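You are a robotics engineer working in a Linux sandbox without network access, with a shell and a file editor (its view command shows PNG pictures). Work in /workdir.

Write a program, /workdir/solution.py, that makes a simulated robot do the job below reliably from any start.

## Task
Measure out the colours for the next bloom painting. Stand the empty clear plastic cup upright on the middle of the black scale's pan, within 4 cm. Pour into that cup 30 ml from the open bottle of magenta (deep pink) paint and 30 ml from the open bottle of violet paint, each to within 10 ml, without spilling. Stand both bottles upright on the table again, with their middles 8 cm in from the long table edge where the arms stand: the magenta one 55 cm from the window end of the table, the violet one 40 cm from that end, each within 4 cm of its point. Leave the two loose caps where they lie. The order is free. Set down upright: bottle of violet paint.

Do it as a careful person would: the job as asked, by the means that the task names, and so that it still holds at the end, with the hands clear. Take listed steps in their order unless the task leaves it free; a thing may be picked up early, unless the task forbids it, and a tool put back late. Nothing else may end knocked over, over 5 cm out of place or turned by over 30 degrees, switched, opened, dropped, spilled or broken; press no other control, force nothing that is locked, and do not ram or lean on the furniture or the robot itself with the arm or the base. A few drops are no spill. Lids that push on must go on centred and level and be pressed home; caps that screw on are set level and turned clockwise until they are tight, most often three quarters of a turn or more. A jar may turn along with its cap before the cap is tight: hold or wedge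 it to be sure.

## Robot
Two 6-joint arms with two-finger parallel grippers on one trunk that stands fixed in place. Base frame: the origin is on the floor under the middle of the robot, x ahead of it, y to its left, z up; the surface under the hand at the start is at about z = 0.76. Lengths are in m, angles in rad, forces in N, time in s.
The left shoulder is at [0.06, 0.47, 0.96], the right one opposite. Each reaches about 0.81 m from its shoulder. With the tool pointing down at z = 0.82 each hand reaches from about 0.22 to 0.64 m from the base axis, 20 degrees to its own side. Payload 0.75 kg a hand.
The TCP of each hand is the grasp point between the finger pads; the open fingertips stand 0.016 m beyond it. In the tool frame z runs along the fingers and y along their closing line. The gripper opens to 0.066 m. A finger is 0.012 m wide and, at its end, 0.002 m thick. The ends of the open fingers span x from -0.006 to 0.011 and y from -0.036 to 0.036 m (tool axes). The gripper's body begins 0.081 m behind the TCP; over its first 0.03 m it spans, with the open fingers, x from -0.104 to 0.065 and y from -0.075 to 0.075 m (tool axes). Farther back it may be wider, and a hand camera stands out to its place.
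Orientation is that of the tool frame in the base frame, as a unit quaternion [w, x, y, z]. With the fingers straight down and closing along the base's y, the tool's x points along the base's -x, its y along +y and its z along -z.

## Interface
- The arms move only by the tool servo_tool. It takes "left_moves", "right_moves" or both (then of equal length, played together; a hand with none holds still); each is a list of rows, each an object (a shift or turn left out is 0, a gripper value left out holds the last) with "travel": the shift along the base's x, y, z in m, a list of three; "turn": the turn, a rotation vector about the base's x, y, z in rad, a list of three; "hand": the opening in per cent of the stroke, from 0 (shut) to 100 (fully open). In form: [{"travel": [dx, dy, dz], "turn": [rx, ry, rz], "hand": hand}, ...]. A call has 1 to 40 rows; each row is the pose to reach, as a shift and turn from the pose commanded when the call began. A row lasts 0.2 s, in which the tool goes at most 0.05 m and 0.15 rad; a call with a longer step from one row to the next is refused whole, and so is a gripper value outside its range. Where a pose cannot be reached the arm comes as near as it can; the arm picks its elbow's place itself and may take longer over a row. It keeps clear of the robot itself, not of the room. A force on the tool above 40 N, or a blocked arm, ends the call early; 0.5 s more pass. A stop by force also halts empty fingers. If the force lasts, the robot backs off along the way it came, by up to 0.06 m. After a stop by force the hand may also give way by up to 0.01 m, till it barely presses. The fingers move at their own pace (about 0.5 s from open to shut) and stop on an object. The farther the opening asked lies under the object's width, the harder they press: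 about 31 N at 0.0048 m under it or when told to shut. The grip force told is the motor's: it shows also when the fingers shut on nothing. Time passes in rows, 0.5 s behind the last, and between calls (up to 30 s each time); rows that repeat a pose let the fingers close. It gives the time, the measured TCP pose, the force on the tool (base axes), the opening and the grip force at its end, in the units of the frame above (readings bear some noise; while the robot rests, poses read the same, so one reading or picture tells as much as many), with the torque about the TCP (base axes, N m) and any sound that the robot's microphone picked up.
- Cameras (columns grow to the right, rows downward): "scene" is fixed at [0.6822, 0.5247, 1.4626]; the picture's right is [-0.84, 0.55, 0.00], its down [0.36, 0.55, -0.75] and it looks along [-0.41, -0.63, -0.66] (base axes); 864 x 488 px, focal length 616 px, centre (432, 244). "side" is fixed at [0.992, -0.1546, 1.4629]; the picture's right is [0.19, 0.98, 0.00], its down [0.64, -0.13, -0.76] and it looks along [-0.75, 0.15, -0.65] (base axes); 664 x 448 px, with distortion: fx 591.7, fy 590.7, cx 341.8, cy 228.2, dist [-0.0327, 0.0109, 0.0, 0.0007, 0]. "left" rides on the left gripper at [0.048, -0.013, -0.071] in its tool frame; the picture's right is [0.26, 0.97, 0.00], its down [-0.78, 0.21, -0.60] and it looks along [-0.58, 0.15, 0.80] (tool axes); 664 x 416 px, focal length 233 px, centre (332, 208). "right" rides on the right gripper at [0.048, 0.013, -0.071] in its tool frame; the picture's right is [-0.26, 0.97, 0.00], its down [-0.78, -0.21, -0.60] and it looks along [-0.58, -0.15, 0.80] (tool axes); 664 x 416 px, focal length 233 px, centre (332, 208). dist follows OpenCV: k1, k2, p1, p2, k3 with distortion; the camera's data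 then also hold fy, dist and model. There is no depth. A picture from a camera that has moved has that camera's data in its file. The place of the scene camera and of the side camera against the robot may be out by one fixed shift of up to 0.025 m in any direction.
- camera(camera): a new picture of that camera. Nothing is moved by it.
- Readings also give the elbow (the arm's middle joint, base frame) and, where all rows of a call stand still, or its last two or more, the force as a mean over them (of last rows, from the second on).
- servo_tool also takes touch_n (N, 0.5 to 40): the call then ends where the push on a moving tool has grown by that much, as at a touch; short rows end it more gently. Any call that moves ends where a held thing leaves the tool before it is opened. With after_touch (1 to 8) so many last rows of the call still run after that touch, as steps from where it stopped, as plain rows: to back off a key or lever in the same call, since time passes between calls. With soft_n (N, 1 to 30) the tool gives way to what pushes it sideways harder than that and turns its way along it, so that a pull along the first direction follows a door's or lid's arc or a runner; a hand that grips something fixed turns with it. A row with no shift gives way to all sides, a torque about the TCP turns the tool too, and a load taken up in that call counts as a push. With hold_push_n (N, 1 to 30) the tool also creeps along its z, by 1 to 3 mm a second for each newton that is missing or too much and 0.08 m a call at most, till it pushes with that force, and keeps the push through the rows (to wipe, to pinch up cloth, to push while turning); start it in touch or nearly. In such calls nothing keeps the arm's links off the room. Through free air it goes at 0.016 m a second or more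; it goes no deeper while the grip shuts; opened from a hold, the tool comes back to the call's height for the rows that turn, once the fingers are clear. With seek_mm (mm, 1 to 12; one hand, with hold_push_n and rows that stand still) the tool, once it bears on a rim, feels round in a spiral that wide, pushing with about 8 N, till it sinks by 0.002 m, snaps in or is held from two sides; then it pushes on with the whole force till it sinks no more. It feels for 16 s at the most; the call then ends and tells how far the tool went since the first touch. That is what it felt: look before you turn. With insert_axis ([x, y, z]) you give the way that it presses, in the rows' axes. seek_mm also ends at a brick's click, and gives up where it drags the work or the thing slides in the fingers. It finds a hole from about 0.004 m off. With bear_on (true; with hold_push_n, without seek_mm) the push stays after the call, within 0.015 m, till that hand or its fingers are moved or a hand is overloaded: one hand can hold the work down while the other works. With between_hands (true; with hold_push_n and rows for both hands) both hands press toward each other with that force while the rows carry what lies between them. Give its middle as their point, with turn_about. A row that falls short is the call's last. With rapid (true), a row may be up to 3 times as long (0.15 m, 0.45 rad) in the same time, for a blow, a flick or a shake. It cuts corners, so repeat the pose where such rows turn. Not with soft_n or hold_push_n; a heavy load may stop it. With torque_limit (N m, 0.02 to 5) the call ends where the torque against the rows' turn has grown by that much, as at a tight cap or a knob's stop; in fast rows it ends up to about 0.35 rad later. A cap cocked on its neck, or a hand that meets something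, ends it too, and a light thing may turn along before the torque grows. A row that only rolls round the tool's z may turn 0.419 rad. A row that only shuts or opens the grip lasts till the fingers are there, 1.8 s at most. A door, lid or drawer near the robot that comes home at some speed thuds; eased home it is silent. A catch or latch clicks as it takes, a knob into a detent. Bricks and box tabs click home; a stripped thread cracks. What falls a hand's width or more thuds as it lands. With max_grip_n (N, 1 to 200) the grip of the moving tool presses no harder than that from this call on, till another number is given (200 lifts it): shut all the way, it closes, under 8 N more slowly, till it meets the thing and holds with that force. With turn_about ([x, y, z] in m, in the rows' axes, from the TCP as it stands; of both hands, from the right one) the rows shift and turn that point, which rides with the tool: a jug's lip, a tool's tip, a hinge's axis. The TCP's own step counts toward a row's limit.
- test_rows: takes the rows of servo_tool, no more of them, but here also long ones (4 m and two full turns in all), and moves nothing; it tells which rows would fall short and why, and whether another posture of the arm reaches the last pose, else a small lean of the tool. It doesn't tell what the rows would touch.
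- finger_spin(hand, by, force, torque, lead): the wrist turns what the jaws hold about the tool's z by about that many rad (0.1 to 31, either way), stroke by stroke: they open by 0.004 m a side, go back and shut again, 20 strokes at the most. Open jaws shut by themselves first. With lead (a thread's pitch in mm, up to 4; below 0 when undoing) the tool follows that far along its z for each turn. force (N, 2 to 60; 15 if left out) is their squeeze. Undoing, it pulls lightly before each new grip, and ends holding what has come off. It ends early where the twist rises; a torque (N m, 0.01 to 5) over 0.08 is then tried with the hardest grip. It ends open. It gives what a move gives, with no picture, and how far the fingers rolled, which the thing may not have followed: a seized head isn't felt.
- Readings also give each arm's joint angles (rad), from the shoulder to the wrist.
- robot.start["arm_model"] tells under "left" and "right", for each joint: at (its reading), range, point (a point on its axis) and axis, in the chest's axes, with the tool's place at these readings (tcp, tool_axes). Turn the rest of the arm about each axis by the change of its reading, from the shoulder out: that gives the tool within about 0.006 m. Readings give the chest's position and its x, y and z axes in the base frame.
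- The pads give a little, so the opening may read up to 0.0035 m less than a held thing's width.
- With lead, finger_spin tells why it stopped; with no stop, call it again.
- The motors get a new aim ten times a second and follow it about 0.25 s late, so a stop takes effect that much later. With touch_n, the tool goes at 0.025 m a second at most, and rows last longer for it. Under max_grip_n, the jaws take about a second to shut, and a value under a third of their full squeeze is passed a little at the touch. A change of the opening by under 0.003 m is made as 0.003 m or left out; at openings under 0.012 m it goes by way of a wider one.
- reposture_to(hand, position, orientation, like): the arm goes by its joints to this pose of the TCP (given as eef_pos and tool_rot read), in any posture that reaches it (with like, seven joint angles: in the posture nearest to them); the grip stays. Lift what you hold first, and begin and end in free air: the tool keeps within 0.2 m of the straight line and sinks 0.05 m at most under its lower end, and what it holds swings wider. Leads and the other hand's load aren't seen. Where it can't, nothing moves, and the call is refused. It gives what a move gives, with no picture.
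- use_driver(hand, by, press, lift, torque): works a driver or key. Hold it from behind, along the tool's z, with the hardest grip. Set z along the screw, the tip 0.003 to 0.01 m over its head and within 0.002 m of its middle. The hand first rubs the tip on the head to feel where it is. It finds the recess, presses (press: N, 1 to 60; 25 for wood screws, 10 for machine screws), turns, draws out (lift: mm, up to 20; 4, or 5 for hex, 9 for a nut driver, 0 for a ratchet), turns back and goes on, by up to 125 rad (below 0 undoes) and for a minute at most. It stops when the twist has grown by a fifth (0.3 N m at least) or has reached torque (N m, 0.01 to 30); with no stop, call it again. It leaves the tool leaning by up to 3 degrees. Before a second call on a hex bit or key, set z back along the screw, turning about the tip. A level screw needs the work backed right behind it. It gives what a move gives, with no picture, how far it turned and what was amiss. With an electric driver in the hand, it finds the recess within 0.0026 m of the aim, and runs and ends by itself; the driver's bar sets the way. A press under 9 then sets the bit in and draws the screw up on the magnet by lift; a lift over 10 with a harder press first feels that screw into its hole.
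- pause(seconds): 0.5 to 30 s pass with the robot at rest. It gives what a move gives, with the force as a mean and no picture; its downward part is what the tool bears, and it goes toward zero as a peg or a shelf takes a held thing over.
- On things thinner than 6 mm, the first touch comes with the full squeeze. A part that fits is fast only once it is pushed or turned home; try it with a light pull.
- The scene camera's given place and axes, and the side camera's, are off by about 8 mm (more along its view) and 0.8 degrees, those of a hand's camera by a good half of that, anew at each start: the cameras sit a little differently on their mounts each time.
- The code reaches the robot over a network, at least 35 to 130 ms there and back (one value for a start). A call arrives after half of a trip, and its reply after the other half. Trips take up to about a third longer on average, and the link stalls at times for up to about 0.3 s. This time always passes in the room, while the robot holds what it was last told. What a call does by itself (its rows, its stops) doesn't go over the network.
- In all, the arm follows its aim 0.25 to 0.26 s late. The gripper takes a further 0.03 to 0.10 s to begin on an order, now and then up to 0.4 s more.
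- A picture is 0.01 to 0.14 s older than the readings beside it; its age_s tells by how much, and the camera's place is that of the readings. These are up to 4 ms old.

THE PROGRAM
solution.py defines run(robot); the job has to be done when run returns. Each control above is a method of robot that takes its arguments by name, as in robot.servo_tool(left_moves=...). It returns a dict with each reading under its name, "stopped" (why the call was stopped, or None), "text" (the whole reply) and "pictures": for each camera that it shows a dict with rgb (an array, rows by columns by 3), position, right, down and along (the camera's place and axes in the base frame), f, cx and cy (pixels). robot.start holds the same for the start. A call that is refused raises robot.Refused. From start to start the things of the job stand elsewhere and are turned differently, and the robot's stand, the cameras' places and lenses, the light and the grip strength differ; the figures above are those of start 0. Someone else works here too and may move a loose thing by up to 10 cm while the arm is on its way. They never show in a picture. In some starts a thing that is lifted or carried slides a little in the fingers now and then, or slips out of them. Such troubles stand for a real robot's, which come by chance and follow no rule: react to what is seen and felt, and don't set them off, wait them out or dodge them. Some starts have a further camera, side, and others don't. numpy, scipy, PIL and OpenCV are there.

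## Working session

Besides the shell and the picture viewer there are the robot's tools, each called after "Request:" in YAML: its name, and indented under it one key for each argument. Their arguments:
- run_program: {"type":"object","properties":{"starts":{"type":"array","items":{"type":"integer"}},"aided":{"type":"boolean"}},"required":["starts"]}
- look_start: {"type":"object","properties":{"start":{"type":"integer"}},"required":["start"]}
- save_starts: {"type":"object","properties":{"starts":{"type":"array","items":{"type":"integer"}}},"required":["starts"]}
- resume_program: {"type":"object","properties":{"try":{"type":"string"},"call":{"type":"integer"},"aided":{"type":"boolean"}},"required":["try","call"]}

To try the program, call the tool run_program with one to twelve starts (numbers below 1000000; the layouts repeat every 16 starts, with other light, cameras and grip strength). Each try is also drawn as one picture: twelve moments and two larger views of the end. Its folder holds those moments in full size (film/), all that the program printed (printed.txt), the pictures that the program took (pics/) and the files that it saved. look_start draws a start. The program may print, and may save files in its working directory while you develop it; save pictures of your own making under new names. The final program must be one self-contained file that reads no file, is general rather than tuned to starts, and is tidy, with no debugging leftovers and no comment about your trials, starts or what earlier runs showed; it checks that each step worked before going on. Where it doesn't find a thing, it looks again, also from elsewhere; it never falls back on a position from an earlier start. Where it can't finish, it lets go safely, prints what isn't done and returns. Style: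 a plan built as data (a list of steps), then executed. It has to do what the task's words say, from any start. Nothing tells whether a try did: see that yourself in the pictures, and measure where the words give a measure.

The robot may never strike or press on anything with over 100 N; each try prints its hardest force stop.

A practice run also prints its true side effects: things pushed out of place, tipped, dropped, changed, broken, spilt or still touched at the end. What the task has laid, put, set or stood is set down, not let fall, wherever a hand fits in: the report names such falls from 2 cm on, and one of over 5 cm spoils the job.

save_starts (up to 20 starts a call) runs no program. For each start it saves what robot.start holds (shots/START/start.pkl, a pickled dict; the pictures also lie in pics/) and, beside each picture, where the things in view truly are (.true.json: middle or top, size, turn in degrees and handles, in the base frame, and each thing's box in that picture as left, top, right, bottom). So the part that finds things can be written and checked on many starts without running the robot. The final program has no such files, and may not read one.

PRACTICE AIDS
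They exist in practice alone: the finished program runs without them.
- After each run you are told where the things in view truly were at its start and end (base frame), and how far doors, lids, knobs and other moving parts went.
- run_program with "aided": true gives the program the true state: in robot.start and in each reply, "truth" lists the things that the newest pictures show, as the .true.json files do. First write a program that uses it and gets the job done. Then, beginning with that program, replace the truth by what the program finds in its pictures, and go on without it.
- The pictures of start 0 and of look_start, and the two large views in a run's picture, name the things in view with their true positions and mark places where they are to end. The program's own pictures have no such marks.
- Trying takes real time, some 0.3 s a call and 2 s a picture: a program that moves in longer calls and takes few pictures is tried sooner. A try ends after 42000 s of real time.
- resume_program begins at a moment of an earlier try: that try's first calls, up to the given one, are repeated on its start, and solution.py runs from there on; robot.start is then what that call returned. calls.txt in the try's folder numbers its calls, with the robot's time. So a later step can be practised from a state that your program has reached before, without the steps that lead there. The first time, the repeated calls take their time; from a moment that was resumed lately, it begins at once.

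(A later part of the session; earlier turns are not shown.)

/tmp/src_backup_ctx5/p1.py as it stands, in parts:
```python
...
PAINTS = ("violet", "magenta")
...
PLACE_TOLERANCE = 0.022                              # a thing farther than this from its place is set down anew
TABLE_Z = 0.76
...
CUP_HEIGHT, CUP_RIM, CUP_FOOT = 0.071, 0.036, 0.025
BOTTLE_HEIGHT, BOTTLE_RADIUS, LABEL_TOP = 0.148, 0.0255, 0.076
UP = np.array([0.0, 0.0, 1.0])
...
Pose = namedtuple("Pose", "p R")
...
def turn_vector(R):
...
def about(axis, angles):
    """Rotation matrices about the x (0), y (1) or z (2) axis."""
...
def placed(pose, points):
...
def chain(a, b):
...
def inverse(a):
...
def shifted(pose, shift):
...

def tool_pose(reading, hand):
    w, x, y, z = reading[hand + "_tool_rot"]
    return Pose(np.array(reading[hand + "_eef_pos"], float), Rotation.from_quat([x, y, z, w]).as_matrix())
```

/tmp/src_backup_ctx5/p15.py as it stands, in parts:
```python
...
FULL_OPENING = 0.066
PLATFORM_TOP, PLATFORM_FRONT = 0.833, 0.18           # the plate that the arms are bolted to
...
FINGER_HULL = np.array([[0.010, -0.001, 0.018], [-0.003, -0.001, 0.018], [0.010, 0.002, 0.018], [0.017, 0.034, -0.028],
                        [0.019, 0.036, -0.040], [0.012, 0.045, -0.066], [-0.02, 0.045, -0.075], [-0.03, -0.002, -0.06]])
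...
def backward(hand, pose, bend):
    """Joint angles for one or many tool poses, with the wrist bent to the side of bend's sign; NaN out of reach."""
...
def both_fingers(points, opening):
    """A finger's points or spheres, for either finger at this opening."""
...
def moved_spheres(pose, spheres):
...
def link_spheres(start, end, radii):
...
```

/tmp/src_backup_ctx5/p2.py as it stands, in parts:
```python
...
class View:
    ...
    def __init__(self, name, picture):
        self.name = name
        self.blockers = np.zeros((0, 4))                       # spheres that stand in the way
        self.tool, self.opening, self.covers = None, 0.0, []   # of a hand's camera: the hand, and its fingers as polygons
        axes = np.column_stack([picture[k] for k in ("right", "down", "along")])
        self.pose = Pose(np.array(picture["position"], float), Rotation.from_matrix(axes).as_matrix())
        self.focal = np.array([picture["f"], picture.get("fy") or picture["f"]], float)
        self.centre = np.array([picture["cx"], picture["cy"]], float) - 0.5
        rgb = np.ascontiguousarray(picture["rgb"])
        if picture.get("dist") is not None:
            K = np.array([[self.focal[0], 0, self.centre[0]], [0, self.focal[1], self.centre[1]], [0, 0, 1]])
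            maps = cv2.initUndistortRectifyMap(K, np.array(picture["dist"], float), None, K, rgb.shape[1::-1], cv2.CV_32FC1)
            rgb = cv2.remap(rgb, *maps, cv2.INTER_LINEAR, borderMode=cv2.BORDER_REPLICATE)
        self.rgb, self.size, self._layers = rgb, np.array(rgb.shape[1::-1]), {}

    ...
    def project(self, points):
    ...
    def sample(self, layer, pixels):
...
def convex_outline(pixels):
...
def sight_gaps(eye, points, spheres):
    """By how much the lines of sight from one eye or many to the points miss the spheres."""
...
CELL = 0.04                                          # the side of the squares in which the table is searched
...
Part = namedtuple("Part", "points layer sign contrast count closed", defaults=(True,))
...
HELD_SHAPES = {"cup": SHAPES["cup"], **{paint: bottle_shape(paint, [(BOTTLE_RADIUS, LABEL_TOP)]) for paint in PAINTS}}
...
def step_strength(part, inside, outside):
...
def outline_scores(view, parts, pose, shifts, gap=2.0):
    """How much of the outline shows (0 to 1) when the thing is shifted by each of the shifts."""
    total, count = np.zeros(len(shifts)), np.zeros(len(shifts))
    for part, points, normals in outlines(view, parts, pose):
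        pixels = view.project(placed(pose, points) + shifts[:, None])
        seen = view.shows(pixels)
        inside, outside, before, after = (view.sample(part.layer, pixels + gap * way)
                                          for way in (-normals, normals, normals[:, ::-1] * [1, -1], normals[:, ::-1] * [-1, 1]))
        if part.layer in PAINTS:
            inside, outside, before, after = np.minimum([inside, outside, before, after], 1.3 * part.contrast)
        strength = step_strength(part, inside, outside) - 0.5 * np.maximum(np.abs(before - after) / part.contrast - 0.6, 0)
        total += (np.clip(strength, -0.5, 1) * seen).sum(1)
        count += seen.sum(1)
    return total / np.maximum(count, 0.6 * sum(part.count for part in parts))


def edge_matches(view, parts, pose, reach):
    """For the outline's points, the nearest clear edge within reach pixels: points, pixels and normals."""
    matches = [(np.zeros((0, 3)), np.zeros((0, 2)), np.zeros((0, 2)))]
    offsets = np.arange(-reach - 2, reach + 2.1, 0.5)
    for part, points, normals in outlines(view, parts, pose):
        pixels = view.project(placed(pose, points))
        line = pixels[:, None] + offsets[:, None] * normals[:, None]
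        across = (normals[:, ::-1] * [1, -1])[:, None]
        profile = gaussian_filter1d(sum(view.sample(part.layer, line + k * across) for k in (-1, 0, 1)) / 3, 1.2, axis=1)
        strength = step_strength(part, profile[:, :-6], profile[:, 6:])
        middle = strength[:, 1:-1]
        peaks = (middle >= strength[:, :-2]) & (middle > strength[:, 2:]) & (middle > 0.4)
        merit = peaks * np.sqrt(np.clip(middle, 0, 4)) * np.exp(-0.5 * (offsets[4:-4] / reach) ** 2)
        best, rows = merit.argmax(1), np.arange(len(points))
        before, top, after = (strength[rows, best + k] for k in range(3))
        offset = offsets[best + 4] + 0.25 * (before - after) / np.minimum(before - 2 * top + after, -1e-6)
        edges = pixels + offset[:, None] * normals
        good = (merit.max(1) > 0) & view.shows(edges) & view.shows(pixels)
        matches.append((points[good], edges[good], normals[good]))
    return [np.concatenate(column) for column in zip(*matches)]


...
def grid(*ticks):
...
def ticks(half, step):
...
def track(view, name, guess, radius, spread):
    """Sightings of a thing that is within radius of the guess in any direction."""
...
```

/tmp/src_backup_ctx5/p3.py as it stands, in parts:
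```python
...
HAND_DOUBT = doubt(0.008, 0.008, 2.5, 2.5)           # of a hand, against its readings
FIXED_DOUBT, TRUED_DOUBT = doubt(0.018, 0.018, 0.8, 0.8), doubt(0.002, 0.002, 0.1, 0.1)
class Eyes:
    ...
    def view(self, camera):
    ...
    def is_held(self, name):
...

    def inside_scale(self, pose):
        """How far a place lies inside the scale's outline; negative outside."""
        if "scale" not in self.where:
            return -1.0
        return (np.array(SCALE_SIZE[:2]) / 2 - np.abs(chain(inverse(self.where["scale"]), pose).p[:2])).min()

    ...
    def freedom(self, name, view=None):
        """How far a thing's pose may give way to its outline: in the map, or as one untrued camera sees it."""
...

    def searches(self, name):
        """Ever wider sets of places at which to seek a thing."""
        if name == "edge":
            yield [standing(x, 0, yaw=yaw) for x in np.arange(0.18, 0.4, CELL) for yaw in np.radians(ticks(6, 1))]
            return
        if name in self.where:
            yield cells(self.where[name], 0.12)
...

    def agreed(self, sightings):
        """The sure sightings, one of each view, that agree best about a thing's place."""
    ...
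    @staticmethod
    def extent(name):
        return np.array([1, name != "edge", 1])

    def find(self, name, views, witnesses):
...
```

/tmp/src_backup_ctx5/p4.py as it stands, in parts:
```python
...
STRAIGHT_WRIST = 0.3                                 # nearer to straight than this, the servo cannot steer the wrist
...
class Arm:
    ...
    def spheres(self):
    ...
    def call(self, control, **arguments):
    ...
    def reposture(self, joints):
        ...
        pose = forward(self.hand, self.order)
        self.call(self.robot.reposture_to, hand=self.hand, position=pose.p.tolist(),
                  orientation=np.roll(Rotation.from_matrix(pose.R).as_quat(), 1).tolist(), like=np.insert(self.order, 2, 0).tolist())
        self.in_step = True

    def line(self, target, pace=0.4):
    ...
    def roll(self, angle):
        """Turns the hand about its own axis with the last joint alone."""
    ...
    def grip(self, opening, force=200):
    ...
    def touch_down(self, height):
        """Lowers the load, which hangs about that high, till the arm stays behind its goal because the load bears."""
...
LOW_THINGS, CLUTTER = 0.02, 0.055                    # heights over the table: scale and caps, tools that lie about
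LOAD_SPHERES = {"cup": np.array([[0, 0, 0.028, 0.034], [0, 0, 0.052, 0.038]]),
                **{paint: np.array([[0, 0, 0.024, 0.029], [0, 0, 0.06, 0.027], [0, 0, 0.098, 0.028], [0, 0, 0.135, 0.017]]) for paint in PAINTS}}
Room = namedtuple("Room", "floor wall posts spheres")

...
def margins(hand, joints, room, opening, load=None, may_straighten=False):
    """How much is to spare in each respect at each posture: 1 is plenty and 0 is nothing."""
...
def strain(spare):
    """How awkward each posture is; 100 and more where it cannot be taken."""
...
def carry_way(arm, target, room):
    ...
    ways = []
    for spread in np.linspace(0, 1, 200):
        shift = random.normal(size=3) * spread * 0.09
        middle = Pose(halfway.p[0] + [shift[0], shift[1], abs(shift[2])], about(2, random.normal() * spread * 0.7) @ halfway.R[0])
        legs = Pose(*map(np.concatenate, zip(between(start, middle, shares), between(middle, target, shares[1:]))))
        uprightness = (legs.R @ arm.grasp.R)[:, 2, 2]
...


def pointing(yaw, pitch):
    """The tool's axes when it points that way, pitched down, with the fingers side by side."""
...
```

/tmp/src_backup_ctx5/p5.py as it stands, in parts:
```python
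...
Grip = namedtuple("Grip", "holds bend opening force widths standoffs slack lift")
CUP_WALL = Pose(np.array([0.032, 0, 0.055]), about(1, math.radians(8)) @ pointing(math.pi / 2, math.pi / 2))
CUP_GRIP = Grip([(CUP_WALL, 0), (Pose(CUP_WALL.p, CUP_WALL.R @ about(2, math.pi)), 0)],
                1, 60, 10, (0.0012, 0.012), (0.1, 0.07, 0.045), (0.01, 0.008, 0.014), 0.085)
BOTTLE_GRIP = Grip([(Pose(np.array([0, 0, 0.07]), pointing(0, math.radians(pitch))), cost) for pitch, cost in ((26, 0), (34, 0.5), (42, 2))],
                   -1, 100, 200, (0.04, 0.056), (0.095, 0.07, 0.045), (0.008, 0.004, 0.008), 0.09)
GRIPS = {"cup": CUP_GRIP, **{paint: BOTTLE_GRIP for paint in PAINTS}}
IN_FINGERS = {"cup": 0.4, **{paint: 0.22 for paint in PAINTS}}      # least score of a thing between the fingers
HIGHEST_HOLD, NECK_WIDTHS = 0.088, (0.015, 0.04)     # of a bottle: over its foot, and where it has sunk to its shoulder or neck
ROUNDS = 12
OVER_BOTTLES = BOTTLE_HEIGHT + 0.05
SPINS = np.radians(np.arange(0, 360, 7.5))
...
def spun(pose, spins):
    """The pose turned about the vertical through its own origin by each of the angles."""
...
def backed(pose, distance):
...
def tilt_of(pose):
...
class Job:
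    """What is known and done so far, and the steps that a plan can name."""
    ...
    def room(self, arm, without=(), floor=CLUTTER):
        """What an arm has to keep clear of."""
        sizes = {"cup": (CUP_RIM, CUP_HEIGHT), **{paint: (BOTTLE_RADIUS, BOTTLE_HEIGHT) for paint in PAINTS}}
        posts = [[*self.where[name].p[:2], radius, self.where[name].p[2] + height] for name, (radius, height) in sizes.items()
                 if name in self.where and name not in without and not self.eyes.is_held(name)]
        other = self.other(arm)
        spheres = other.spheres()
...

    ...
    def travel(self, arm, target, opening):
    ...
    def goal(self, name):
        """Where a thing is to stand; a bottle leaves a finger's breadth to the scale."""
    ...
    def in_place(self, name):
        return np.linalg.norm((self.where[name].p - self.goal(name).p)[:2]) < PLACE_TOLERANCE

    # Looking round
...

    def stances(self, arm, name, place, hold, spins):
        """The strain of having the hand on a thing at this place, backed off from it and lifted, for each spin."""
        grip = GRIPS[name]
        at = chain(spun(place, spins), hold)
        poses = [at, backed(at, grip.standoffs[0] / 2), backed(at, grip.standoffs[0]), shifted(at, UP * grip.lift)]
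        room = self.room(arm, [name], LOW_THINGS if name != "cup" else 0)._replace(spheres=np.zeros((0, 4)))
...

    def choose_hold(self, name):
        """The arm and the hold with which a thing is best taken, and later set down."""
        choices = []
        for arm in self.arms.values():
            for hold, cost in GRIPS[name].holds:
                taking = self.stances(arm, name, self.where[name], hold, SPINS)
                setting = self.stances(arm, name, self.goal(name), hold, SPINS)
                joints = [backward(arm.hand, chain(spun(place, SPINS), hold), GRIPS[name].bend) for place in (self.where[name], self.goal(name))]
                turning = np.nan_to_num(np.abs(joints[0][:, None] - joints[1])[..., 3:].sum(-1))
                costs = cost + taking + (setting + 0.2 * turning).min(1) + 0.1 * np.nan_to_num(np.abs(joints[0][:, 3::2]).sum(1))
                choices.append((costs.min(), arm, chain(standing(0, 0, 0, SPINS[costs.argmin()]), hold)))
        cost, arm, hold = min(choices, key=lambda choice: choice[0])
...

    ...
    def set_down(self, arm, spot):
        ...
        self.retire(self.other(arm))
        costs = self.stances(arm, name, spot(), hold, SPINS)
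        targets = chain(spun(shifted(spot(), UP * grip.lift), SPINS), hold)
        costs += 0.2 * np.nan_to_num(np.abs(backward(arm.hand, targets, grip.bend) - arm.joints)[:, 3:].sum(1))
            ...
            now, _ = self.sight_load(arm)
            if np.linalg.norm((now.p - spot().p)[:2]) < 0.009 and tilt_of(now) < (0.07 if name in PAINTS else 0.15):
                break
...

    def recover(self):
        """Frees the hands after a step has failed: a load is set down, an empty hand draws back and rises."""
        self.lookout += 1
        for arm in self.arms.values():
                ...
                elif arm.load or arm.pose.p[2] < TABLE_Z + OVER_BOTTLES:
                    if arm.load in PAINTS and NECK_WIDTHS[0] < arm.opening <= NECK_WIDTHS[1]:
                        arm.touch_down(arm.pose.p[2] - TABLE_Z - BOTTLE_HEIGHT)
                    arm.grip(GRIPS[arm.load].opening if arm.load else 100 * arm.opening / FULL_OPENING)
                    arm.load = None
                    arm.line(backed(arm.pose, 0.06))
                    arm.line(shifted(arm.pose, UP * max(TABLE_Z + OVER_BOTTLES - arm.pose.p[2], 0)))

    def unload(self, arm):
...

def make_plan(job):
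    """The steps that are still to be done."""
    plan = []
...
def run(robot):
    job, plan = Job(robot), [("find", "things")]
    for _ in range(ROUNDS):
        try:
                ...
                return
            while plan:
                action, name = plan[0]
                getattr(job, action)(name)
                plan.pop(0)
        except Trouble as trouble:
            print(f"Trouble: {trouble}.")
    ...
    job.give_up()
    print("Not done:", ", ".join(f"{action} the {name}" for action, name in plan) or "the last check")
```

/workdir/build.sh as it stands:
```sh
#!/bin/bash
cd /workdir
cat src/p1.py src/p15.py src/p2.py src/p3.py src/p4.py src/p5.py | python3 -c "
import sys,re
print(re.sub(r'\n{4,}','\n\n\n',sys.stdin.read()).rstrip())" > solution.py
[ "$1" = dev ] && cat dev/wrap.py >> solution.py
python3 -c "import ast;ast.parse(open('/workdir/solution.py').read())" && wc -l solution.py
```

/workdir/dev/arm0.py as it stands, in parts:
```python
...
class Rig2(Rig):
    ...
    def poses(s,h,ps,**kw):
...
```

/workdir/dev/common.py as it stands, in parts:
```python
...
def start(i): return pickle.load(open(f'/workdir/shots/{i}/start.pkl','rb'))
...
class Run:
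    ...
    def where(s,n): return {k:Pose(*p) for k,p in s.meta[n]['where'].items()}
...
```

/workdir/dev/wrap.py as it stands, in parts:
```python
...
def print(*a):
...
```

```bash
cd /workdir && awk 'length($0)>120 {print FILENAME":"FNR": "$0}' src/*.py
```

```text
src/p15.py:13: ROBOT_POSTS = np.array([[0.06, 0.47, 0.075, 1.0], [0.06, -0.47, 0.075, 1.0], [0.0, 0.0, 0.03, 2.0]])   # x, y, radius, top
src/p15.py:18: FINGER_SPHERES = np.array([[0.003, 0.004, 0.008, 0.009], [0, 0.008, -0.012, 0.013], [0, 0.017, -0.035, 0.02], [0, 0.018, -0.062, 0.024]])
src/p15.py:19: BODY_SPHERES = np.array([[0, 0.052, -0.096, 0.025], [0, -0.052, -0.096, 0.025], [0, 0, -0.1, 0.035], [0.047, 0, -0.085, 0.02],
src/p15.py:20:                          [-0.078, 0, -0.1, 0.032], [-0.045, 0, -0.125, 0.028], [0, 0, -0.145, 0.038], [0, 0, -0.2, 0.042]])
src/p15.py:82:     return np.concatenate([moved_spheres(tool, on_hand), link_spheres(elbow, wrist, [0.055, 0.04, 0.035, 0.04, 0.04, 0.038])], axis=-2)
src/p2.py:10:         self.tool, self.opening, self.covers = None, 0.0, []   # of a hand's camera: the hand, and its fingers as polygons
src/p2.py:18:             maps = cv2.initUndistortRectifyMap(K, np.array(picture["dist"], float), None, K, rgb.shape[1::-1], cv2.CV_32FC1)
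src/p2.py:120:     "edge": [Part(np.array([[0, y, 0], [0, y + 0.2, 0]]), "pale", 1, 0.15, 10, False) for y in np.arange(-0.5, 0.4, 0.2)],
src/p2.py:182:                                           for way in (-normals, normals, normals[:, ::-1] * [1, -1], normals[:, ::-1] * [-1, 1]))
src/p2.py:185:         strength = step_strength(part, inside, outside) - 0.5 * np.maximum(np.abs(before - after) / part.contrast - 0.6, 0)
src/p2.py:199:         profile = gaussian_filter1d(sum(view.sample(part.layer, line + k * across) for k in (-1, 0, 1)) / 3, 1.2, axis=1)
src/p2.py:289:             step = ticks(CELL / 2, float(np.clip(3 * np.linalg.norm(pose.p - view.pose.p) / view.focal[0], 0.002, 0.004)))
src/p2.py:312:     """The score and the pose in the tool's frame of a thing that can only slide and swivel on the pads, and shift across by play."""
src/p2.py:315:     steps, swivels = grid(np.arange(-sinking, 0.015, 0.002), ticks(play, 0.002), ticks(sideways, 0.002)), np.radians(ticks(16, 4))
src/p2.py:318:     scores = np.array([outline_scores(view, HELD_SHAPES[name], chain(view.tool, pose), shifts @ view.tool.R.T, gap) for pose in poses])
src/p2.py:355: FONT_DOT, FONT_TOP = 0.00131, 0.0098                 # a dot's size, and how far the text rises over the display's middle
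src/p2.py:367:         texts.append([cv2.GaussianBlur(text, (0, 0), blur, borderType=cv2.BORDER_CONSTANT).ravel() for blur in (1.2, 2, 3)])
src/p3.py:5: SURE = {"scale": 0.5, "cup": 0.55, "magenta": 0.42, "violet": 0.42, "edge": 0.45}     # least share of an outline that shows
src/p3.py:33:             view.covers = [convex_outline(view.project(placed(view.tool, hull))) for hull in both_fingers(FINGER_HULL, arm.opening)]
src/p3.py:61:         bottles = [self.where[other] for other in PAINTS if other in self.where and other != name and not self.is_held(other)]
src/p3.py:62:         return abs(self.inside_scale(pose)) > 0.01 and all(np.linalg.norm((bottle.p - pose.p)[:2]) > 0.05 for bottle in bottles)
src/p3.py:100:             near = [s for s, place in zip(sure, places) if np.linalg.norm(chain(inverse(centre), place).p * self.extent(s.name)) < 0.05]
src/p3.py:112:             found = self.agreed([s for view in views for s in track(view, name, self.where[name], 0.03, self.freedom(name, view))])
src/p3.py:125:         cameras = {view: (view.pose, HAND_DOUBT if view.tool else TRUED_DOUBT if view.name in self.trued else FIXED_DOUBT) for view in views}
src/p4.py:6: SAG = np.array([0, 0.049, 0.010, 0.044, 0.029, 0])                  # rad for each metre of lever that the hand has on a joint
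src/p4.py:65:             rows = [{"travel": (p - base.p).tolist(), "turn": turn_vector(R @ base.R.T).tolist()} for p, R in zip(*poses)]
src/p4.py:78:         """Eases along a path of joint angles that begins where the arm is; pace 1 is 0.04 m or 0.12 rad a row at most."""
src/p4.py:97:             shares = np.clip((np.sign(start[4]) * STRAIGHT_WRIST * np.array([1, -1]) - start[4]) / (target[4] - start[4]), 0, 1)
src/p4.py:107:                   orientation=np.roll(Rotation.from_matrix(pose.R).as_quat(), 1).tolist(), like=np.insert(self.order, 2, 0).tolist())
src/p4.py:146:                 **{paint: np.array([[0, 0, 0.024, 0.029], [0, 0, 0.06, 0.027], [0, 0, 0.098, 0.028], [0, 0, 0.135, 0.017]]) for paint in PAINTS}}
src/p4.py:155:     others = (np.linalg.norm(spheres[..., None, :3] - room.spheres[:, :3], axis=-1) - room.spheres[:, 3]).min(-1, initial=1.0)
src/p4.py:192:     middles = (start + target) / 2 + random.normal(size=(200, 6)) * np.linspace(0, 0.7, 200)[:, None] * [0.6, 0.6, 0.6, 1, 1, 1]
src/p4.py:193:     middles = [q for q in middles if abs(q[4]) > STRAIGHT_WRIST + 0.1] + [start + share * (target - start) for share in (0.02, 0.98)]
src/p4.py:208:         middle = Pose(halfway.p[0] + [shift[0], shift[1], abs(shift[2])], about(2, random.normal() * spread * 0.7) @ halfway.R[0])
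src/p5.py:11: BOTTLE_GRIP = Grip([(Pose(np.array([0, 0, 0.07]), pointing(0, math.radians(pitch))), cost) for pitch, cost in ((26, 0), (34, 0.5), (42, 2))],
src/p5.py:15: HIGHEST_HOLD, NECK_WIDTHS = 0.088, (0.015, 0.04)     # of a bottle: over its foot, and where it has sunk to its shoulder or neck
src/p5.py:19: LOOKOUTS = [(0.28, 0.21, 1.1, 88), (0.3, 0.34, 1.08, 80), (0.34, 0.13, 1.1, 75)]      # x, y to the arm's own side, z, pitch
src/p5.py:22: MOUTH_OVER_RIM, MOUTH_SHORT = 0.055, 0.006           # where the mouth of a level bottle is held, from the middle of the rim
src/p5.py:68:         posts = [[*self.where[name].p[:2], radius, self.where[name].p[2] + height] for name, (radius, height) in sizes.items()
src/p5.py:133:         return [self.eyes.view(camera) for camera in self.eyes.fixed + [hand for hand, arm in self.arms.items() if not arm.load]]
src/p5.py:144:         return np.mean([strain(margins(arm.hand, backward(arm.hand, pose, grip.bend), room, opening)) for pose in poses], axis=0)
src/p5.py:153:                 joints = [backward(arm.hand, chain(spun(place, SPINS), hold), GRIPS[name].bend) for place in (self.where[name], self.goal(name))]
src/p5.py:155:                 costs = cost + taking + (setting + 0.2 * turning).min(1) + 0.1 * np.nan_to_num(np.abs(joints[0][:, 3::2]).sum(1))
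src/p5.py:166:         self.travel(arm, backward(arm.hand, backed(chain(self.where[name], hold), grip.standoffs[0]), grip.bend), grip.opening)
src/p5.py:279:         near, far = sorted([lambda: self.goal(name), lambda: self.taken_from[name]], key=lambda spot: np.linalg.norm(spot().p - arm.pose.p))
src/p5.py:342:         bearing, rise, reach, twist = random.uniform([0, 0.35, 0.2, 0], [2 * math.pi, 1.2, 0.36, 2 * math.pi], (count, 4)).T
src/p5.py:362:         open_view[:, :4] = sight_gaps(eyes, display, np.vstack([hands, loads, moved_spheres(self.where["cup"], LOAD_SPHERES["cup"])] + standers))
src/p5.py:367:         costs = unseen + 6 * coarseness + strain(margins(arm.hand, joints, room, 0)) + 0.15 * np.abs(joints - arm.joints).sum(1)
```

```bash
cd /workdir && cat > /tmp/tidy.py <<'EOF'
import re
def sub(path, pairs):
    s = open(path).read()
    for a, b in pairs:
        assert s.count(a) == 1, (path, a, s.count(a))
        s = s.replace(a, b)
    open(path, 'w').write(s)

sub('src/p15.py', [
('''ROBOT_POSTS = np.array([[0.06, 0.47, 0.075, 1.0], [0.06, -0.47, 0.075, 1.0], [0.0, 0.0, 0.03, 2.0]])   # x, y, radius, top
''','''ROBOT_POSTS = np.array([[0.06, 0.47, 0.075, 1], [0.06, -0.47, 0.075, 1], [0, 0, 0.03, 2]])      # x, y, radius, top
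'''),
('''FINGER_SPHERES = np.array([[0.003, 0.004, 0.008, 0.009], [0, 0.008, -0.012, 0.013], [0, 0.017, -0.035, 0.02], [0, 0.018, -0.062, 0.024]])
BODY_SPHERES = np.array([[0, 0.052, -0.096, 0.025], [0, -0.052, -0.096, 0.025], [0, 0, -0.1, 0.035], [0.047, 0, -0.085, 0.02],
                         [-0.078, 0, -0.1, 0.032], [-0.045, 0, -0.125, 0.028], [0, 0, -0.145, 0.038], [0, 0, -0.2, 0.042]])
''','''FINGER_SPHERES = np.array([[0.003, 0.004, 0.008, 0.009], [0, 0.008, -0.012, 0.013], [0, 0.017, -0.035, 0.02],
                           [0, 0.018, -0.062, 0.024]])
BODY_SPHERES = np.array([[0, 0.052, -0.096, 0.025], [0, -0.052, -0.096, 0.025], [0, 0, -0.1, 0.035],
                         [0.047, 0, -0.085, 0.02], [-0.078, 0, -0.1, 0.032], [-0.045, 0, -0.125, 0.028],
                         [0, 0, -0.145, 0.038], [0, 0, -0.2, 0.042]])
'''),
('''    return np.concatenate([moved_spheres(tool, on_hand), link_spheres(elbow, wrist, [0.055, 0.04, 0.035, 0.04, 0.04, 0.038])], axis=-2)
''','''    forearm = link_spheres(elbow, wrist, [0.055, 0.04, 0.035, 0.04, 0.04, 0.038])
    return np.concatenate([moved_spheres(tool, on_hand), forearm], axis=-2)
'''),
])

sub('src/p2.py', [
('''        self.blockers = np.zeros((0, 4))                       # spheres that stand in the way
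        self.tool, self.opening, self.covers = None, 0.0, []   # of a hand's camera: the hand, and its fingers as polygons
''','''        self.blockers = np.zeros((0, 4))             # spheres that stand in the way
        self.tool, self.opening = None, 0.0          # of the hand that carries the camera, if any
        self.covers = []                             # that hand's fingers, as polygons in the picture
'''),
('''            maps = cv2.initUndistortRectifyMap(K, np.array(picture["dist"], float), None, K, rgb.shape[1::-1], cv2.CV_32FC1)
''','''            distortion = np.array(picture["dist"], float)
            maps = cv2.initUndistortRectifyMap(K, distortion, None, K, rgb.shape[1::-1], cv2.CV_32FC1)
'''),
('''    "edge": [Part(np.array([[0, y, 0], [0, y + 0.2, 0]]), "pale", 1, 0.15, 10, False) for y in np.arange(-0.5, 0.4, 0.2)],
''','''    "edge": [Part(np.array([[0, y, 0], [0, y + 0.2, 0]]), "pale", 1, 0.15, 10, False)
             for y in np.arange(-0.5, 0.4, 0.2)],
'''),
('''        inside, outside, before, after = (view.sample(part.layer, pixels + gap * way)
                                          for way in (-normals, normals, normals[:, ::-1] * [1, -1], normals[:, ::-1] * [-1, 1]))
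''','''        tangents = normals[:, ::-1] * [1, -1]
        inside, outside, before, after = (view.sample(part.layer, pixels + gap * way)
                                          for way in (-normals, normals, tangents, -tangents))
'''),
('''        strength = step_strength(part, inside, outside) - 0.5 * np.maximum(np.abs(before - after) / part.contrast - 0.6, 0)
''','''        crossing = np.maximum(np.abs(before - after) / part.contrast - 0.6, 0)
        strength = step_strength(part, inside, outside) - 0.5 * crossing
'''),
('''        across = (normals[:, ::-1] * [1, -1])[:, None]
        profile = gaussian_filter1d(sum(view.sample(part.layer, line + k * across) for k in (-1, 0, 1)) / 3, 1.2, axis=1)
''','''        tangents = (normals[:, ::-1] * [1, -1])[:, None]
        profile = sum(view.sample(part.layer, line + k * tangents) for k in (-1, 0, 1)) / 3
        profile = gaussian_filter1d(profile, 1.2, axis=1)
'''),
('''            step = ticks(CELL / 2, float(np.clip(3 * np.linalg.norm(pose.p - view.pose.p) / view.focal[0], 0.002, 0.004)))
''','''            pixel = np.linalg.norm(pose.p - view.pose.p) / view.focal[0]
            step = ticks(CELL / 2, float(np.clip(3 * pixel, 0.002, 0.004)))
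'''),
('''    """The score and the pose in the tool's frame of a thing that can only slide and swivel on the pads, and shift across by play."""
''','''    """The score and the pose in the tool's frame of a thing that slides and swivels on the pads, with play across."""
'''),
('''    steps, swivels = grid(np.arange(-sinking, 0.015, 0.002), ticks(play, 0.002), ticks(sideways, 0.002)), np.radians(ticks(16, 4))
    shifts = steps @ np.array([axis, across, np.cross(axis, across)])
''','''    steps = grid(np.arange(-sinking, 0.015, 0.002), ticks(play, 0.002), ticks(sideways, 0.002))
    shifts, swivels = steps @ np.array([axis, across, np.cross(axis, across)]), np.radians(ticks(16, 4))
'''),
('''    scores = np.array([outline_scores(view, HELD_SHAPES[name], chain(view.tool, pose), shifts @ view.tool.R.T, gap) for pose in poses])
''','''    scores = np.array([outline_scores(view, HELD_SHAPES[name], chain(view.tool, pose), shifts @ view.tool.R.T, gap)
                       for pose in poses])
'''),
('''# a dot's size, and how far the text rises over the display's middle''','''# a dot's size; the text's top, from the display's middle'''),
('''        texts.append([cv2.GaussianBlur(text, (0, 0), blur, borderType=cv2.BORDER_CONSTANT).ravel() for blur in (1.2, 2, 3)])
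''','''        texts.append([cv2.GaussianBlur(text, (0, 0), blur, borderType=cv2.BORDER_CONSTANT).ravel()
                      for blur in (1.2, 2, 3)])
'''),
])

sub('src/p3.py', [
('''"edge": 0.45}     # least share of an outline that shows''','''"edge": 0.45}     # least scores of outlines'''),
('''            view.covers = [convex_outline(view.project(placed(view.tool, hull))) for hull in both_fingers(FINGER_HULL, arm.opening)]
''','''            view.covers = [convex_outline(view.project(placed(view.tool, hull)))
                           for hull in both_fingers(FINGER_HULL, arm.opening)]
'''),
('''        bottles = [self.where[other] for other in PAINTS if other in self.where and other != name and not self.is_held(other)]
        return abs(self.inside_scale(pose)) > 0.01 and all(np.linalg.norm((bottle.p - pose.p)[:2]) > 0.05 for bottle in bottles)
''','''        bottles = [self.where[other] for other in PAINTS if other != name and self.stands(other)]
        return abs(self.inside_scale(pose)) > 0.01 and all(apart(bottle, pose) > 0.05 for bottle in bottles)
'''),
('''    def inside_scale(self, pose):
''','''    def stands(self, name):
        return name in self.where and not self.is_held(name)

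    def inside_scale(self, pose):
'''),
('''            near = [s for s, place in zip(sure, places) if np.linalg.norm(chain(inverse(centre), place).p * self.extent(s.name)) < 0.05]
''','''            near = [s for s, place in zip(sure, places) if self.disagreement(s.name, centre, place) < 0.05]
'''),
('''    def extent(name):
        return np.array([1, name != "edge", 1])
''','''    def disagreement(name, a, b):
        """How far two places of a thing differ; the table's edge has no place along itself."""
        return np.linalg.norm(chain(inverse(a), b).p * [1, name != "edge", 1])
'''),
('''            found = self.agreed([s for view in views for s in track(view, name, self.where[name], 0.03, self.freedom(name, view))])
''','''            found = self.agreed([s for view in views
                                 for s in track(view, name, self.where[name], 0.03, self.freedom(name, view))])
'''),
('''        cameras = {view: (view.pose, HAND_DOUBT if view.tool else TRUED_DOUBT if view.name in self.trued else FIXED_DOUBT) for view in views}
''','''        cameras = {view: (view.pose, self.camera_doubt(view)) for view in views}
'''),
('''    def searches(self, name):
''','''    def camera_doubt(self, view):
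        if view.tool:
            return HAND_DOUBT
        return TRUED_DOUBT if view.name in self.trued else FIXED_DOUBT

    def searches(self, name):
'''),
])

sub('src/p1.py', [
('''def tool_pose(reading, hand):
''','''def apart(a, b):
    """The level distance between two poses."""
    return np.linalg.norm((a.p - b.p)[:2])


def tool_pose(reading, hand):
'''),
])

sub('src/p4.py', [
('''# rad for each metre of lever that the hand has on a joint''','''# rad for each metre of the hand's lever'''),
('''            rows = [{"travel": (p - base.p).tolist(), "turn": turn_vector(R @ base.R.T).tolist()} for p, R in zip(*poses)]
''','''            rows = [{"travel": (p - base.p).tolist(), "turn": turn_vector(R @ base.R.T).tolist()}
                    for p, R in zip(*poses)]
'''),
('''"""Eases along a path of joint angles that begins where the arm is; pace 1 is 0.04 m or 0.12 rad a row at most."""''',
 '''"""Eases along a path of joint angles from where the arm is; pace 1 is 0.04 m or 0.12 rad a row at most."""'''),
('''            shares = np.clip((np.sign(start[4]) * STRAIGHT_WRIST * np.array([1, -1]) - start[4]) / (target[4] - start[4]), 0, 1)
''','''            bends = np.sign(start[4]) * STRAIGHT_WRIST * np.array([1, -1])
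            shares = np.clip((bends - start[4]) / (target[4] - start[4]), 0, 1)
'''),
('''        self.call(self.robot.reposture_to, hand=self.hand, position=pose.p.tolist(),
                  orientation=np.roll(Rotation.from_matrix(pose.R).as_quat(), 1).tolist(), like=np.insert(self.order, 2, 0).tolist())
''','''        quaternion = np.roll(Rotation.from_matrix(pose.R).as_quat(), 1)
        self.call(self.robot.reposture_to, hand=self.hand, position=pose.p.tolist(), orientation=quaternion.tolist(),
                  like=np.insert(self.order, 2, 0).tolist())
'''),
('''LOAD_SPHERES = {"cup": np.array([[0, 0, 0.028, 0.034], [0, 0, 0.052, 0.038]]),
                **{paint: np.array([[0, 0, 0.024, 0.029], [0, 0, 0.06, 0.027], [0, 0, 0.098, 0.028], [0, 0, 0.135, 0.017]]) for paint in PAINTS}}
''','''CUP_SPHERES = np.array([[0, 0, 0.028, 0.034], [0, 0, 0.052, 0.038]])
BOTTLE_SPHERES = np.array([[0, 0, 0.024, 0.029], [0, 0, 0.06, 0.027], [0, 0, 0.098, 0.028], [0, 0, 0.135, 0.017]])
LOAD_SPHERES = {"cup": CUP_SPHERES, **dict.fromkeys(PAINTS, BOTTLE_SPHERES)}
'''),
('''    others = (np.linalg.norm(spheres[..., None, :3] - room.spheres[:, :3], axis=-1) - room.spheres[:, 3]).min(-1, initial=1.0)
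    platform = np.hypot(np.maximum(x - PLATFORM_FRONT, 0), np.maximum(z - PLATFORM_TOP, 0))
    return np.min([z - room.floor, y - room.wall, posts, others - 0.01, platform], axis=0) - radius
''','''    others = np.linalg.norm(spheres[..., None, :3] - room.spheres[:, :3], axis=-1) - room.spheres[:, 3]
    platform = np.hypot(np.maximum(x - PLATFORM_FRONT, 0), np.maximum(z - PLATFORM_TOP, 0))
    return np.min([z - room.floor, y - room.wall, posts, others.min(-1, initial=1.0) - 0.01, platform], axis=0) - radius
'''),
('''    middles = (start + target) / 2 + random.normal(size=(200, 6)) * np.linspace(0, 0.7, 200)[:, None] * [0.6, 0.6, 0.6, 1, 1, 1]
    middles = [q for q in middles if abs(q[4]) > STRAIGHT_WRIST + 0.1] + [start + share * (target - start) for share in (0.02, 0.98)]
''','''    detours = random.normal(size=(200, 6)) * np.linspace(0, 0.7, 200)[:, None] * [0.6, 0.6, 0.6, 1, 1, 1]
    middles = [q for q in (start + target) / 2 + detours if abs(q[4]) > STRAIGHT_WRIST + 0.1]
    middles += [start + share * (target - start) for share in (0.02, 0.98)]
'''),
('''        shift = random.normal(size=3) * spread * 0.09
        middle = Pose(halfway.p[0] + [shift[0], shift[1], abs(shift[2])], about(2, random.normal() * spread * 0.7) @ halfway.R[0])
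''','''        x, y, z, yaw = random.normal(size=4) * spread * [0.09, 0.09, 0.09, 0.7]
        middle = Pose(halfway.p[0] + [x, y, abs(z)], about(2, yaw) @ halfway.R[0])
'''),
])

sub('src/p5.py', [
('''CUP_GRIP = Grip([(CUP_WALL, 0), (Pose(CUP_WALL.p, CUP_WALL.R @ about(2, math.pi)), 0)],
                1, 60, 10, (0.0012, 0.012), (0.1, 0.07, 0.045), (0.01, 0.008, 0.014), 0.085)
BOTTLE_GRIP = Grip([(Pose(np.array([0, 0, 0.07]), pointing(0, math.radians(pitch))), cost) for pitch, cost in ((26, 0), (34, 0.5), (42, 2))],
                   -1, 100, 200, (0.04, 0.056), (0.095, 0.07, 0.045), (0.008, 0.004, 0.008), 0.09)
GRIPS = {"cup": CUP_GRIP, **{paint: BOTTLE_GRIP for paint in PAINTS}}
IN_FINGERS = {"cup": 0.4, **{paint: 0.22 for paint in PAINTS}}      # least score of a thing between the fingers
HIGHEST_HOLD, NECK_WIDTHS = 0.088, (0.015, 0.04)     # of a bottle: over its foot, and where it has sunk to its shoulder or neck
ROUNDS = 12
''','''CUP_GRIP = Grip(holds=[(CUP_WALL, 0), (Pose(CUP_WALL.p, CUP_WALL.R @ about(2, math.pi)), 0)],
                bend=1, opening=60, force=10, widths=(0.0012, 0.012),
                standoffs=(0.1, 0.07, 0.045), slack=(0.01, 0.008, 0.014), lift=0.085)
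BOTTLE_GRIP = Grip(holds=[(Pose(np.array([0, 0, 0.07]), pointing(0, math.radians(pitch))), cost)
                          for pitch, cost in ((26, 0), (34, 0.5), (42, 2))],
                   bend=-1, opening=100, force=200, widths=(0.04, 0.056),
                   standoffs=(0.095, 0.07, 0.045), slack=(0.008, 0.004, 0.008), lift=0.09)
GRIPS = {"cup": CUP_GRIP, **dict.fromkeys(PAINTS, BOTTLE_GRIP)}
IN_FINGERS = {"cup": 0.4, **dict.fromkeys(PAINTS, 0.22)}            # least score of a thing between the fingers
HIGHEST_HOLD = 0.088                                 # over a bottle's foot
NECK_WIDTHS = (0.015, 0.04)                          # the opening where a bottle has sunk to its shoulder or neck
'''),
('''LOOKOUTS = [(0.28, 0.21, 1.1, 88), (0.3, 0.34, 1.08, 80), (0.34, 0.13, 1.1, 75)]      # x, y to the arm's own side, z, pitch
''','''LOOKOUTS = [(0.28, 0.21, 1.1, 88), (0.3, 0.34, 1.08, 80), (0.34, 0.13, 1.1, 75)]      # x, y outward, z, pitch
'''),
('''# where the mouth of a level bottle is held, from the middle of the rim''','''# the mouth of a level bottle, from the middle of the cup's rim'''),
('''        sizes = {"cup": (CUP_RIM, CUP_HEIGHT), **{paint: (BOTTLE_RADIUS, BOTTLE_HEIGHT) for paint in PAINTS}}
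        posts = [[*self.where[name].p[:2], radius, self.where[name].p[2] + height] for name, (radius, height) in sizes.items()
                 if name in self.where and name not in without and not self.eyes.is_held(name)]
''','''        sizes = {"cup": (CUP_RIM, CUP_HEIGHT), **dict.fromkeys(PAINTS, (BOTTLE_RADIUS, BOTTLE_HEIGHT))}
        posts = [[*self.where[name].p[:2], radius, self.where[name].p[2] + height]
                 for name, (radius, height) in sizes.items() if name not in without and self.eyes.stands(name)]
'''),
('''        return np.linalg.norm((self.where[name].p - self.goal(name).p)[:2]) < PLACE_TOLERANCE
''','''        if not (self.eyes.corner and self.eyes.stands(name)):
            return False
        return apart(self.where[name], self.goal(name)) < PLACE_TOLERANCE
'''),
('''        return [self.eyes.view(camera) for camera in self.eyes.fixed + [hand for hand, arm in self.arms.items() if not arm.load]]
''','''        empty_hands = [hand for hand, arm in self.arms.items() if not arm.load]
        return [self.eyes.view(camera) for camera in self.eyes.fixed + empty_hands]
'''),
('''        return np.mean([strain(margins(arm.hand, backward(arm.hand, pose, grip.bend), room, opening)) for pose in poses], axis=0)
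''','''        postures = [backward(arm.hand, pose, grip.bend) for pose in poses]
        return np.mean([strain(margins(arm.hand, joints, room, opening)) for joints in postures], axis=0)
'''),
('''        choices = []
        for arm in self.arms.values():
            for hold, cost in GRIPS[name].holds:
                taking = self.stances(arm, name, self.where[name], hold, SPINS)
                setting = self.stances(arm, name, self.goal(name), hold, SPINS)
                joints = [backward(arm.hand, chain(spun(place, SPINS), hold), GRIPS[name].bend) for place in (self.where[name], self.goal(name))]
                turning = np.nan_to_num(np.abs(joints[0][:, None] - joints[1])[..., 3:].sum(-1))
                costs = cost + taking + (setting + 0.2 * turning).min(1) + 0.1 * np.nan_to_num(np.abs(joints[0][:, 3::2]).sum(1))
''','''        grip, places, choices = GRIPS[name], (self.where[name], self.goal(name)), []
        for arm in self.arms.values():
            for hold, cost in grip.holds:
                taking, setting = (self.stances(arm, name, place, hold) for place in places)
                first, last = (backward(arm.hand, chain(spun(place, SPINS), hold), grip.bend) for place in places)
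                turning = np.nan_to_num(np.abs(first[:, None] - last)[..., 3:].sum(-1))
                twisting = np.nan_to_num(np.abs(first[:, 3::2]).sum(1))
                costs = cost + taking + (setting + 0.2 * turning).min(1) + 0.1 * twisting
'''),
('''    def stances(self, arm, name, place, hold, spins):
''','''    def stances(self, arm, name, place, hold):
'''),
('''        at = chain(spun(place, spins), hold)
''','''        at = chain(spun(place, SPINS), hold)
'''),
('''        costs = self.stances(arm, name, spot(), hold, SPINS)
''','''        costs = self.stances(arm, name, spot(), hold)
'''),
('''        self.travel(arm, backward(arm.hand, backed(chain(self.where[name], hold), grip.standoffs[0]), grip.bend), grip.opening)
''','''        ready = backed(chain(self.where[name], hold), grip.standoffs[0])
        self.travel(arm, backward(arm.hand, ready, grip.bend), grip.opening)
'''),
('''            if np.linalg.norm((now.p - spot().p)[:2]) < 0.009 and tilt_of(now)''','''            if apart(now, spot()) < 0.009 and tilt_of(now)'''),
('''    def recover(self):
        """Frees the hands after a step has failed: a load is set down, an empty hand draws back and rises."""
''','''    # After trouble

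    def recover(self):
        """Frees the hands after a step has failed."""
'''),
('''                    if arm.load in PAINTS and NECK_WIDTHS[0] < arm.opening <= NECK_WIDTHS[1]:
                        arm.touch_down(arm.pose.p[2] - TABLE_Z - BOTTLE_HEIGHT)
                    arm.grip(GRIPS[arm.load].opening if arm.load else 100 * arm.opening / FULL_OPENING)
                    arm.load = None
                    arm.line(backed(arm.pose, 0.06))
                    arm.line(shifted(arm.pose, UP * max(TABLE_Z + OVER_BOTTLES - arm.pose.p[2], 0)))
''','''                    self.withdraw(arm)

    @staticmethod
    def withdraw(arm):
        """Draws a hand back and up from a failed hold; a bottle that hangs by its neck is first let down."""
        if arm.load in PAINTS and NECK_WIDTHS[0] < arm.opening <= NECK_WIDTHS[1]:
            arm.touch_down(arm.pose.p[2] - TABLE_Z - BOTTLE_HEIGHT)
        arm.grip(GRIPS[arm.load].opening if arm.load else 100 * arm.opening / FULL_OPENING)
        arm.load = None
        arm.line(backed(arm.pose, 0.06))
        arm.line(shifted(arm.pose, UP * max(TABLE_Z + OVER_BOTTLES - arm.pose.p[2], 0)))
'''),
('''        near, far = sorted([lambda: self.goal(name), lambda: self.taken_from[name]], key=lambda spot: np.linalg.norm(spot().p - arm.pose.p))
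''','''        spots = [lambda: self.goal(name), lambda: self.taken_from[name]]
        near, far = sorted(spots, key=lambda spot: apart(spot(), arm.pose))
'''),
('''        bearing, rise, reach, twist = random.uniform([0, 0.35, 0.2, 0], [2 * math.pi, 1.2, 0.36, 2 * math.pi], (count, 4)).T
''','''        bearing, rise, reach, twist = random.uniform([0, 0.35, 0.2, 0], [math.tau, 1.2, 0.36, math.tau], (count, 4)).T
'''),
('''        open_view[:, :4] = sight_gaps(eyes, display, np.vstack([hands, loads, moved_spheres(self.where["cup"], LOAD_SPHERES["cup"])] + standers))
''','''        standers.append(moved_spheres(self.where["cup"], CUP_SPHERES))
        open_view[:, :4] = sight_gaps(eyes, display, np.vstack([hands, loads] + standers))
'''),
('''        costs = unseen + 6 * coarseness + strain(margins(arm.hand, joints, room, 0)) + 0.15 * np.abs(joints - arm.joints).sum(1)
        costs += 100 * (open_view[:, :4].min(1) < 0.008)
''','''        costs = unseen + 6 * coarseness + strain(margins(arm.hand, joints, room, 0))
        costs += 0.15 * np.abs(joints - arm.joints).sum(1) + 100 * (open_view[:, :4].min(1) < 0.008)
'''),
('''def make_plan(job):
''','''ROUNDS = 12                                          # of looking, planning and doing


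def make_plan(job):
'''),
('''    job, plan = Job(robot), [("find", "things")]
''','''    job = Job(robot)
'''),
('''            while plan:
                action, name = plan[0]
                getattr(job, action)(name)
                plan.pop(0)
''','''            for action, name in plan:
                getattr(job, action)(name)
'''),
('''    print("Not done:", ", ".join(f"{action} the {name}" for action, name in plan) or "the last check")
''','''    print("Not done:", ", ".join(f"{action} the {name}" for action, name in make_plan(job)) or "the last check")
'''),
])
EOF
python3 /tmp/tidy.py && ./build.sh && awk 'length($0)>120 {print FILENAME":"FNR": "$0}' src/*.py; tail -40 solution.py
```

```text
1492 solution.py
        return tilt

    def is_dosed(self, paint):
        return self.poured[paint] >= DOSE - SHORTFALL


# ------------------------------------------------------------------ the plan

ROUNDS = 12                                          # of looking, planning and doing


def make_plan(job):
    """The steps that are still to be done."""
    plan = []
    if not job.in_place("cup"):
        plan += [("pick", "cup"), ("place", "cup")]
    for paint in PAINTS:
        if not job.is_dosed(paint):
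            plan += [("pick", paint), ("pour", paint), ("place", paint)]
        elif not job.in_place(paint):
            plan += [("pick", paint), ("place", paint)]
    return plan


def run(robot):
    job = Job(robot)
    for _ in range(ROUNDS):
        try:
            job.survey()
            plan = make_plan(job)
            if not plan:
                print("Done:", ", ".join(f"{grams} g of {paint}" for paint, grams in job.poured.items()), "in the cup.")
                return
            for action, name in plan:
                getattr(job, action)(name)
        except Trouble as trouble:
            print(f"Trouble: {trouble}.")
            job.recover()
    job.give_up()
    print("Not done:", ", ".join(f"{action} the {name}" for action, name in make_plan(job)) or "the last check")
```

```bash
cd /workdir && cat > dev/lint.py <<'EOF'
import ast,builtins,symtable,re,collections
src=open('/workdir/solution.py').read(); top=symtable.symtable(src,'s','exec')
g={s.get_name() for s in top.get_symbols() if s.is_assigned() or s.is_imported() or s.is_namespace()}
used=set()
def walk(t):
    for s in t.get_symbols():
        if s.is_referenced() and (s.is_global() or t is top):
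            used.add(s.get_name())
            if s.get_name() not in g and not hasattr(builtins,s.get_name()): print('UNDEFINED',t.get_name(),s.get_name())
        if t.get_type()=='function' and s.is_local() and not s.is_referenced() and not s.get_name().startswith(('_','.')) and not any(s.get_name() in [x.get_name() for x in c.get_symbols()] for c in t.get_children()): print('unused local',t.get_name(),s.get_name())
    for c in t.get_children(): walk(c)
walk(top); print('unused globals',g-used)
tree=ast.parse(src); attrs=collections.Counter(n.attr for n in ast.walk(tree) if isinstance(n,ast.Attribute) and isinstance(n.ctx,ast.Load))
for c in tree.body:
    if isinstance(c,ast.ClassDef):
        print(c.name,'unused methods',[f.name for f in c.body if isinstance(f,ast.FunctionDef) and not attrs[f.name] and f.name!='__init__'])
print('stored only',{n.attr for n in ast.walk(tree) if isinstance(n,ast.Attribute) and isinstance(n.ctx,ast.Store)}-set(attrs))
EOF
python3 dev/lint.py; ./build.sh dev
```

```text
unused local rings angles
unused local between_fingers view
unused local between_fingers gap
unused local cells pose
unused local searches yaw
unused local agreed self
unused local agreed centre
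unused local locate closer
unused local send base
unused local follow at
unused local room without
unused local stances room
unused local stances opening
unused globals {'run', 'LABEL_TOP'}
Trouble unused methods []
View unused methods []
Eyes unused methods []
Gauge unused methods []
Arm unused methods []
Job unused methods ['pick', 'place', 'pour']
stored only set()
1571 solution.py
```

Request:
run_program:
  starts: [100]

```text
start 100: the program ran to its end; ended at 275 s after 468 calls; force stops 0; side effects: none; picture: runs/019_start100/film.png
truly, at the start (base frame, m): mixing cup middle [0.438, 0.212, 0.796], turned 96.0 degrees; paint scale pan top [0.333, 0.07, 0.778], turned -90.0 degrees; bottle of magenta paint middle [0.352, 0.333, 0.834], turned -67.0 degrees; front of the table top [0.34, -0.17, 0.76], turned -90.0 degrees; bottle of violet paint middle [0.367, -0.23, 0.834], turned 59.0 degrees; paint scale tare button middle [0.229, 0.015, 0.779], slid to -0.0 (shut 0.0, open 0.002); paint scale middle [0.315, 0.07, 0.769], turned -90.0 degrees; spirit level middle [0.44, -0.31, 0.786], turned -90.0 degrees; lid middle [0.3, -0.35, 0.769], turned -90.0 degrees; sponge middle [0.61, -0.21, 0.776]; lid middle [0.3, 0.4, 0.769], turned -90.0 degrees
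truly, at the end (base frame, m): mixing cup middle [0.334, 0.071, 0.814], turned 75.0 degrees; paint scale pan top [0.333, 0.07, 0.778], turned -90.0 degrees; bottle of magenta paint middle [0.294, -0.089, 0.834], turned -107.0 degrees; front of the table top [0.34, -0.17, 0.76], turned -90.0 degrees; bottle of violet paint middle [0.287, -0.23, 0.834], turned 59.0 degrees; lid middle [0.3, 0.4, 0.769], turned -90.0 degrees; lid middle [0.3, -0.35, 0.769], turned -90.0 degrees; spirit level middle [0.44, -0.31, 0.786], turned -90.0 degrees; paint scale middle [0.315, 0.07, 0.769], turned -90.0 degrees; flat brush middle [0.59, -0.38, 0.768], turned -90.0 degrees; medium pump middle [0.651, -0.56, 0.939], slid to -0.0 (shut 0.0, open 0.013); paint scale tare button middle [0.229, 0.015, 0.779], slid to -0.0 (shut 0.0, open 0.002)
truly, parts that move: paint scale tare button slides from 0 (shut) to 2 (open) mm: -0 at the start, -0 to -0 on the way, -0 at the end; paint tray turns from 0 (shut) to 360 (open) degrees: 0 at the start, 0 to 0 on the way, 0 at the end; medium pump slides from 0 (shut) to 13 (open) mm: -0 at the start, -0 to -0 on the way, -0 at the end; dial turns from 0 (shut) to 355 (open) degrees: 0 at the start, 0 to 0 on the way, 0 at the end; blower switch slides from 0 (shut) to 14 (open) mm: 0 at the start, 0 to 0 on the way, 0 at the end; gas knob of the torch turns from 0 (shut) to 90 (open) degrees: 0 at the start, 0 to 0 on the way, 0 at the end
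#253 Trouble: there is no way to pour the magenta and watch the scale.
#468 Done: 35 g of violet, 34 g of magenta in the cup.
#468 end #468 t=274 cpu=23
```

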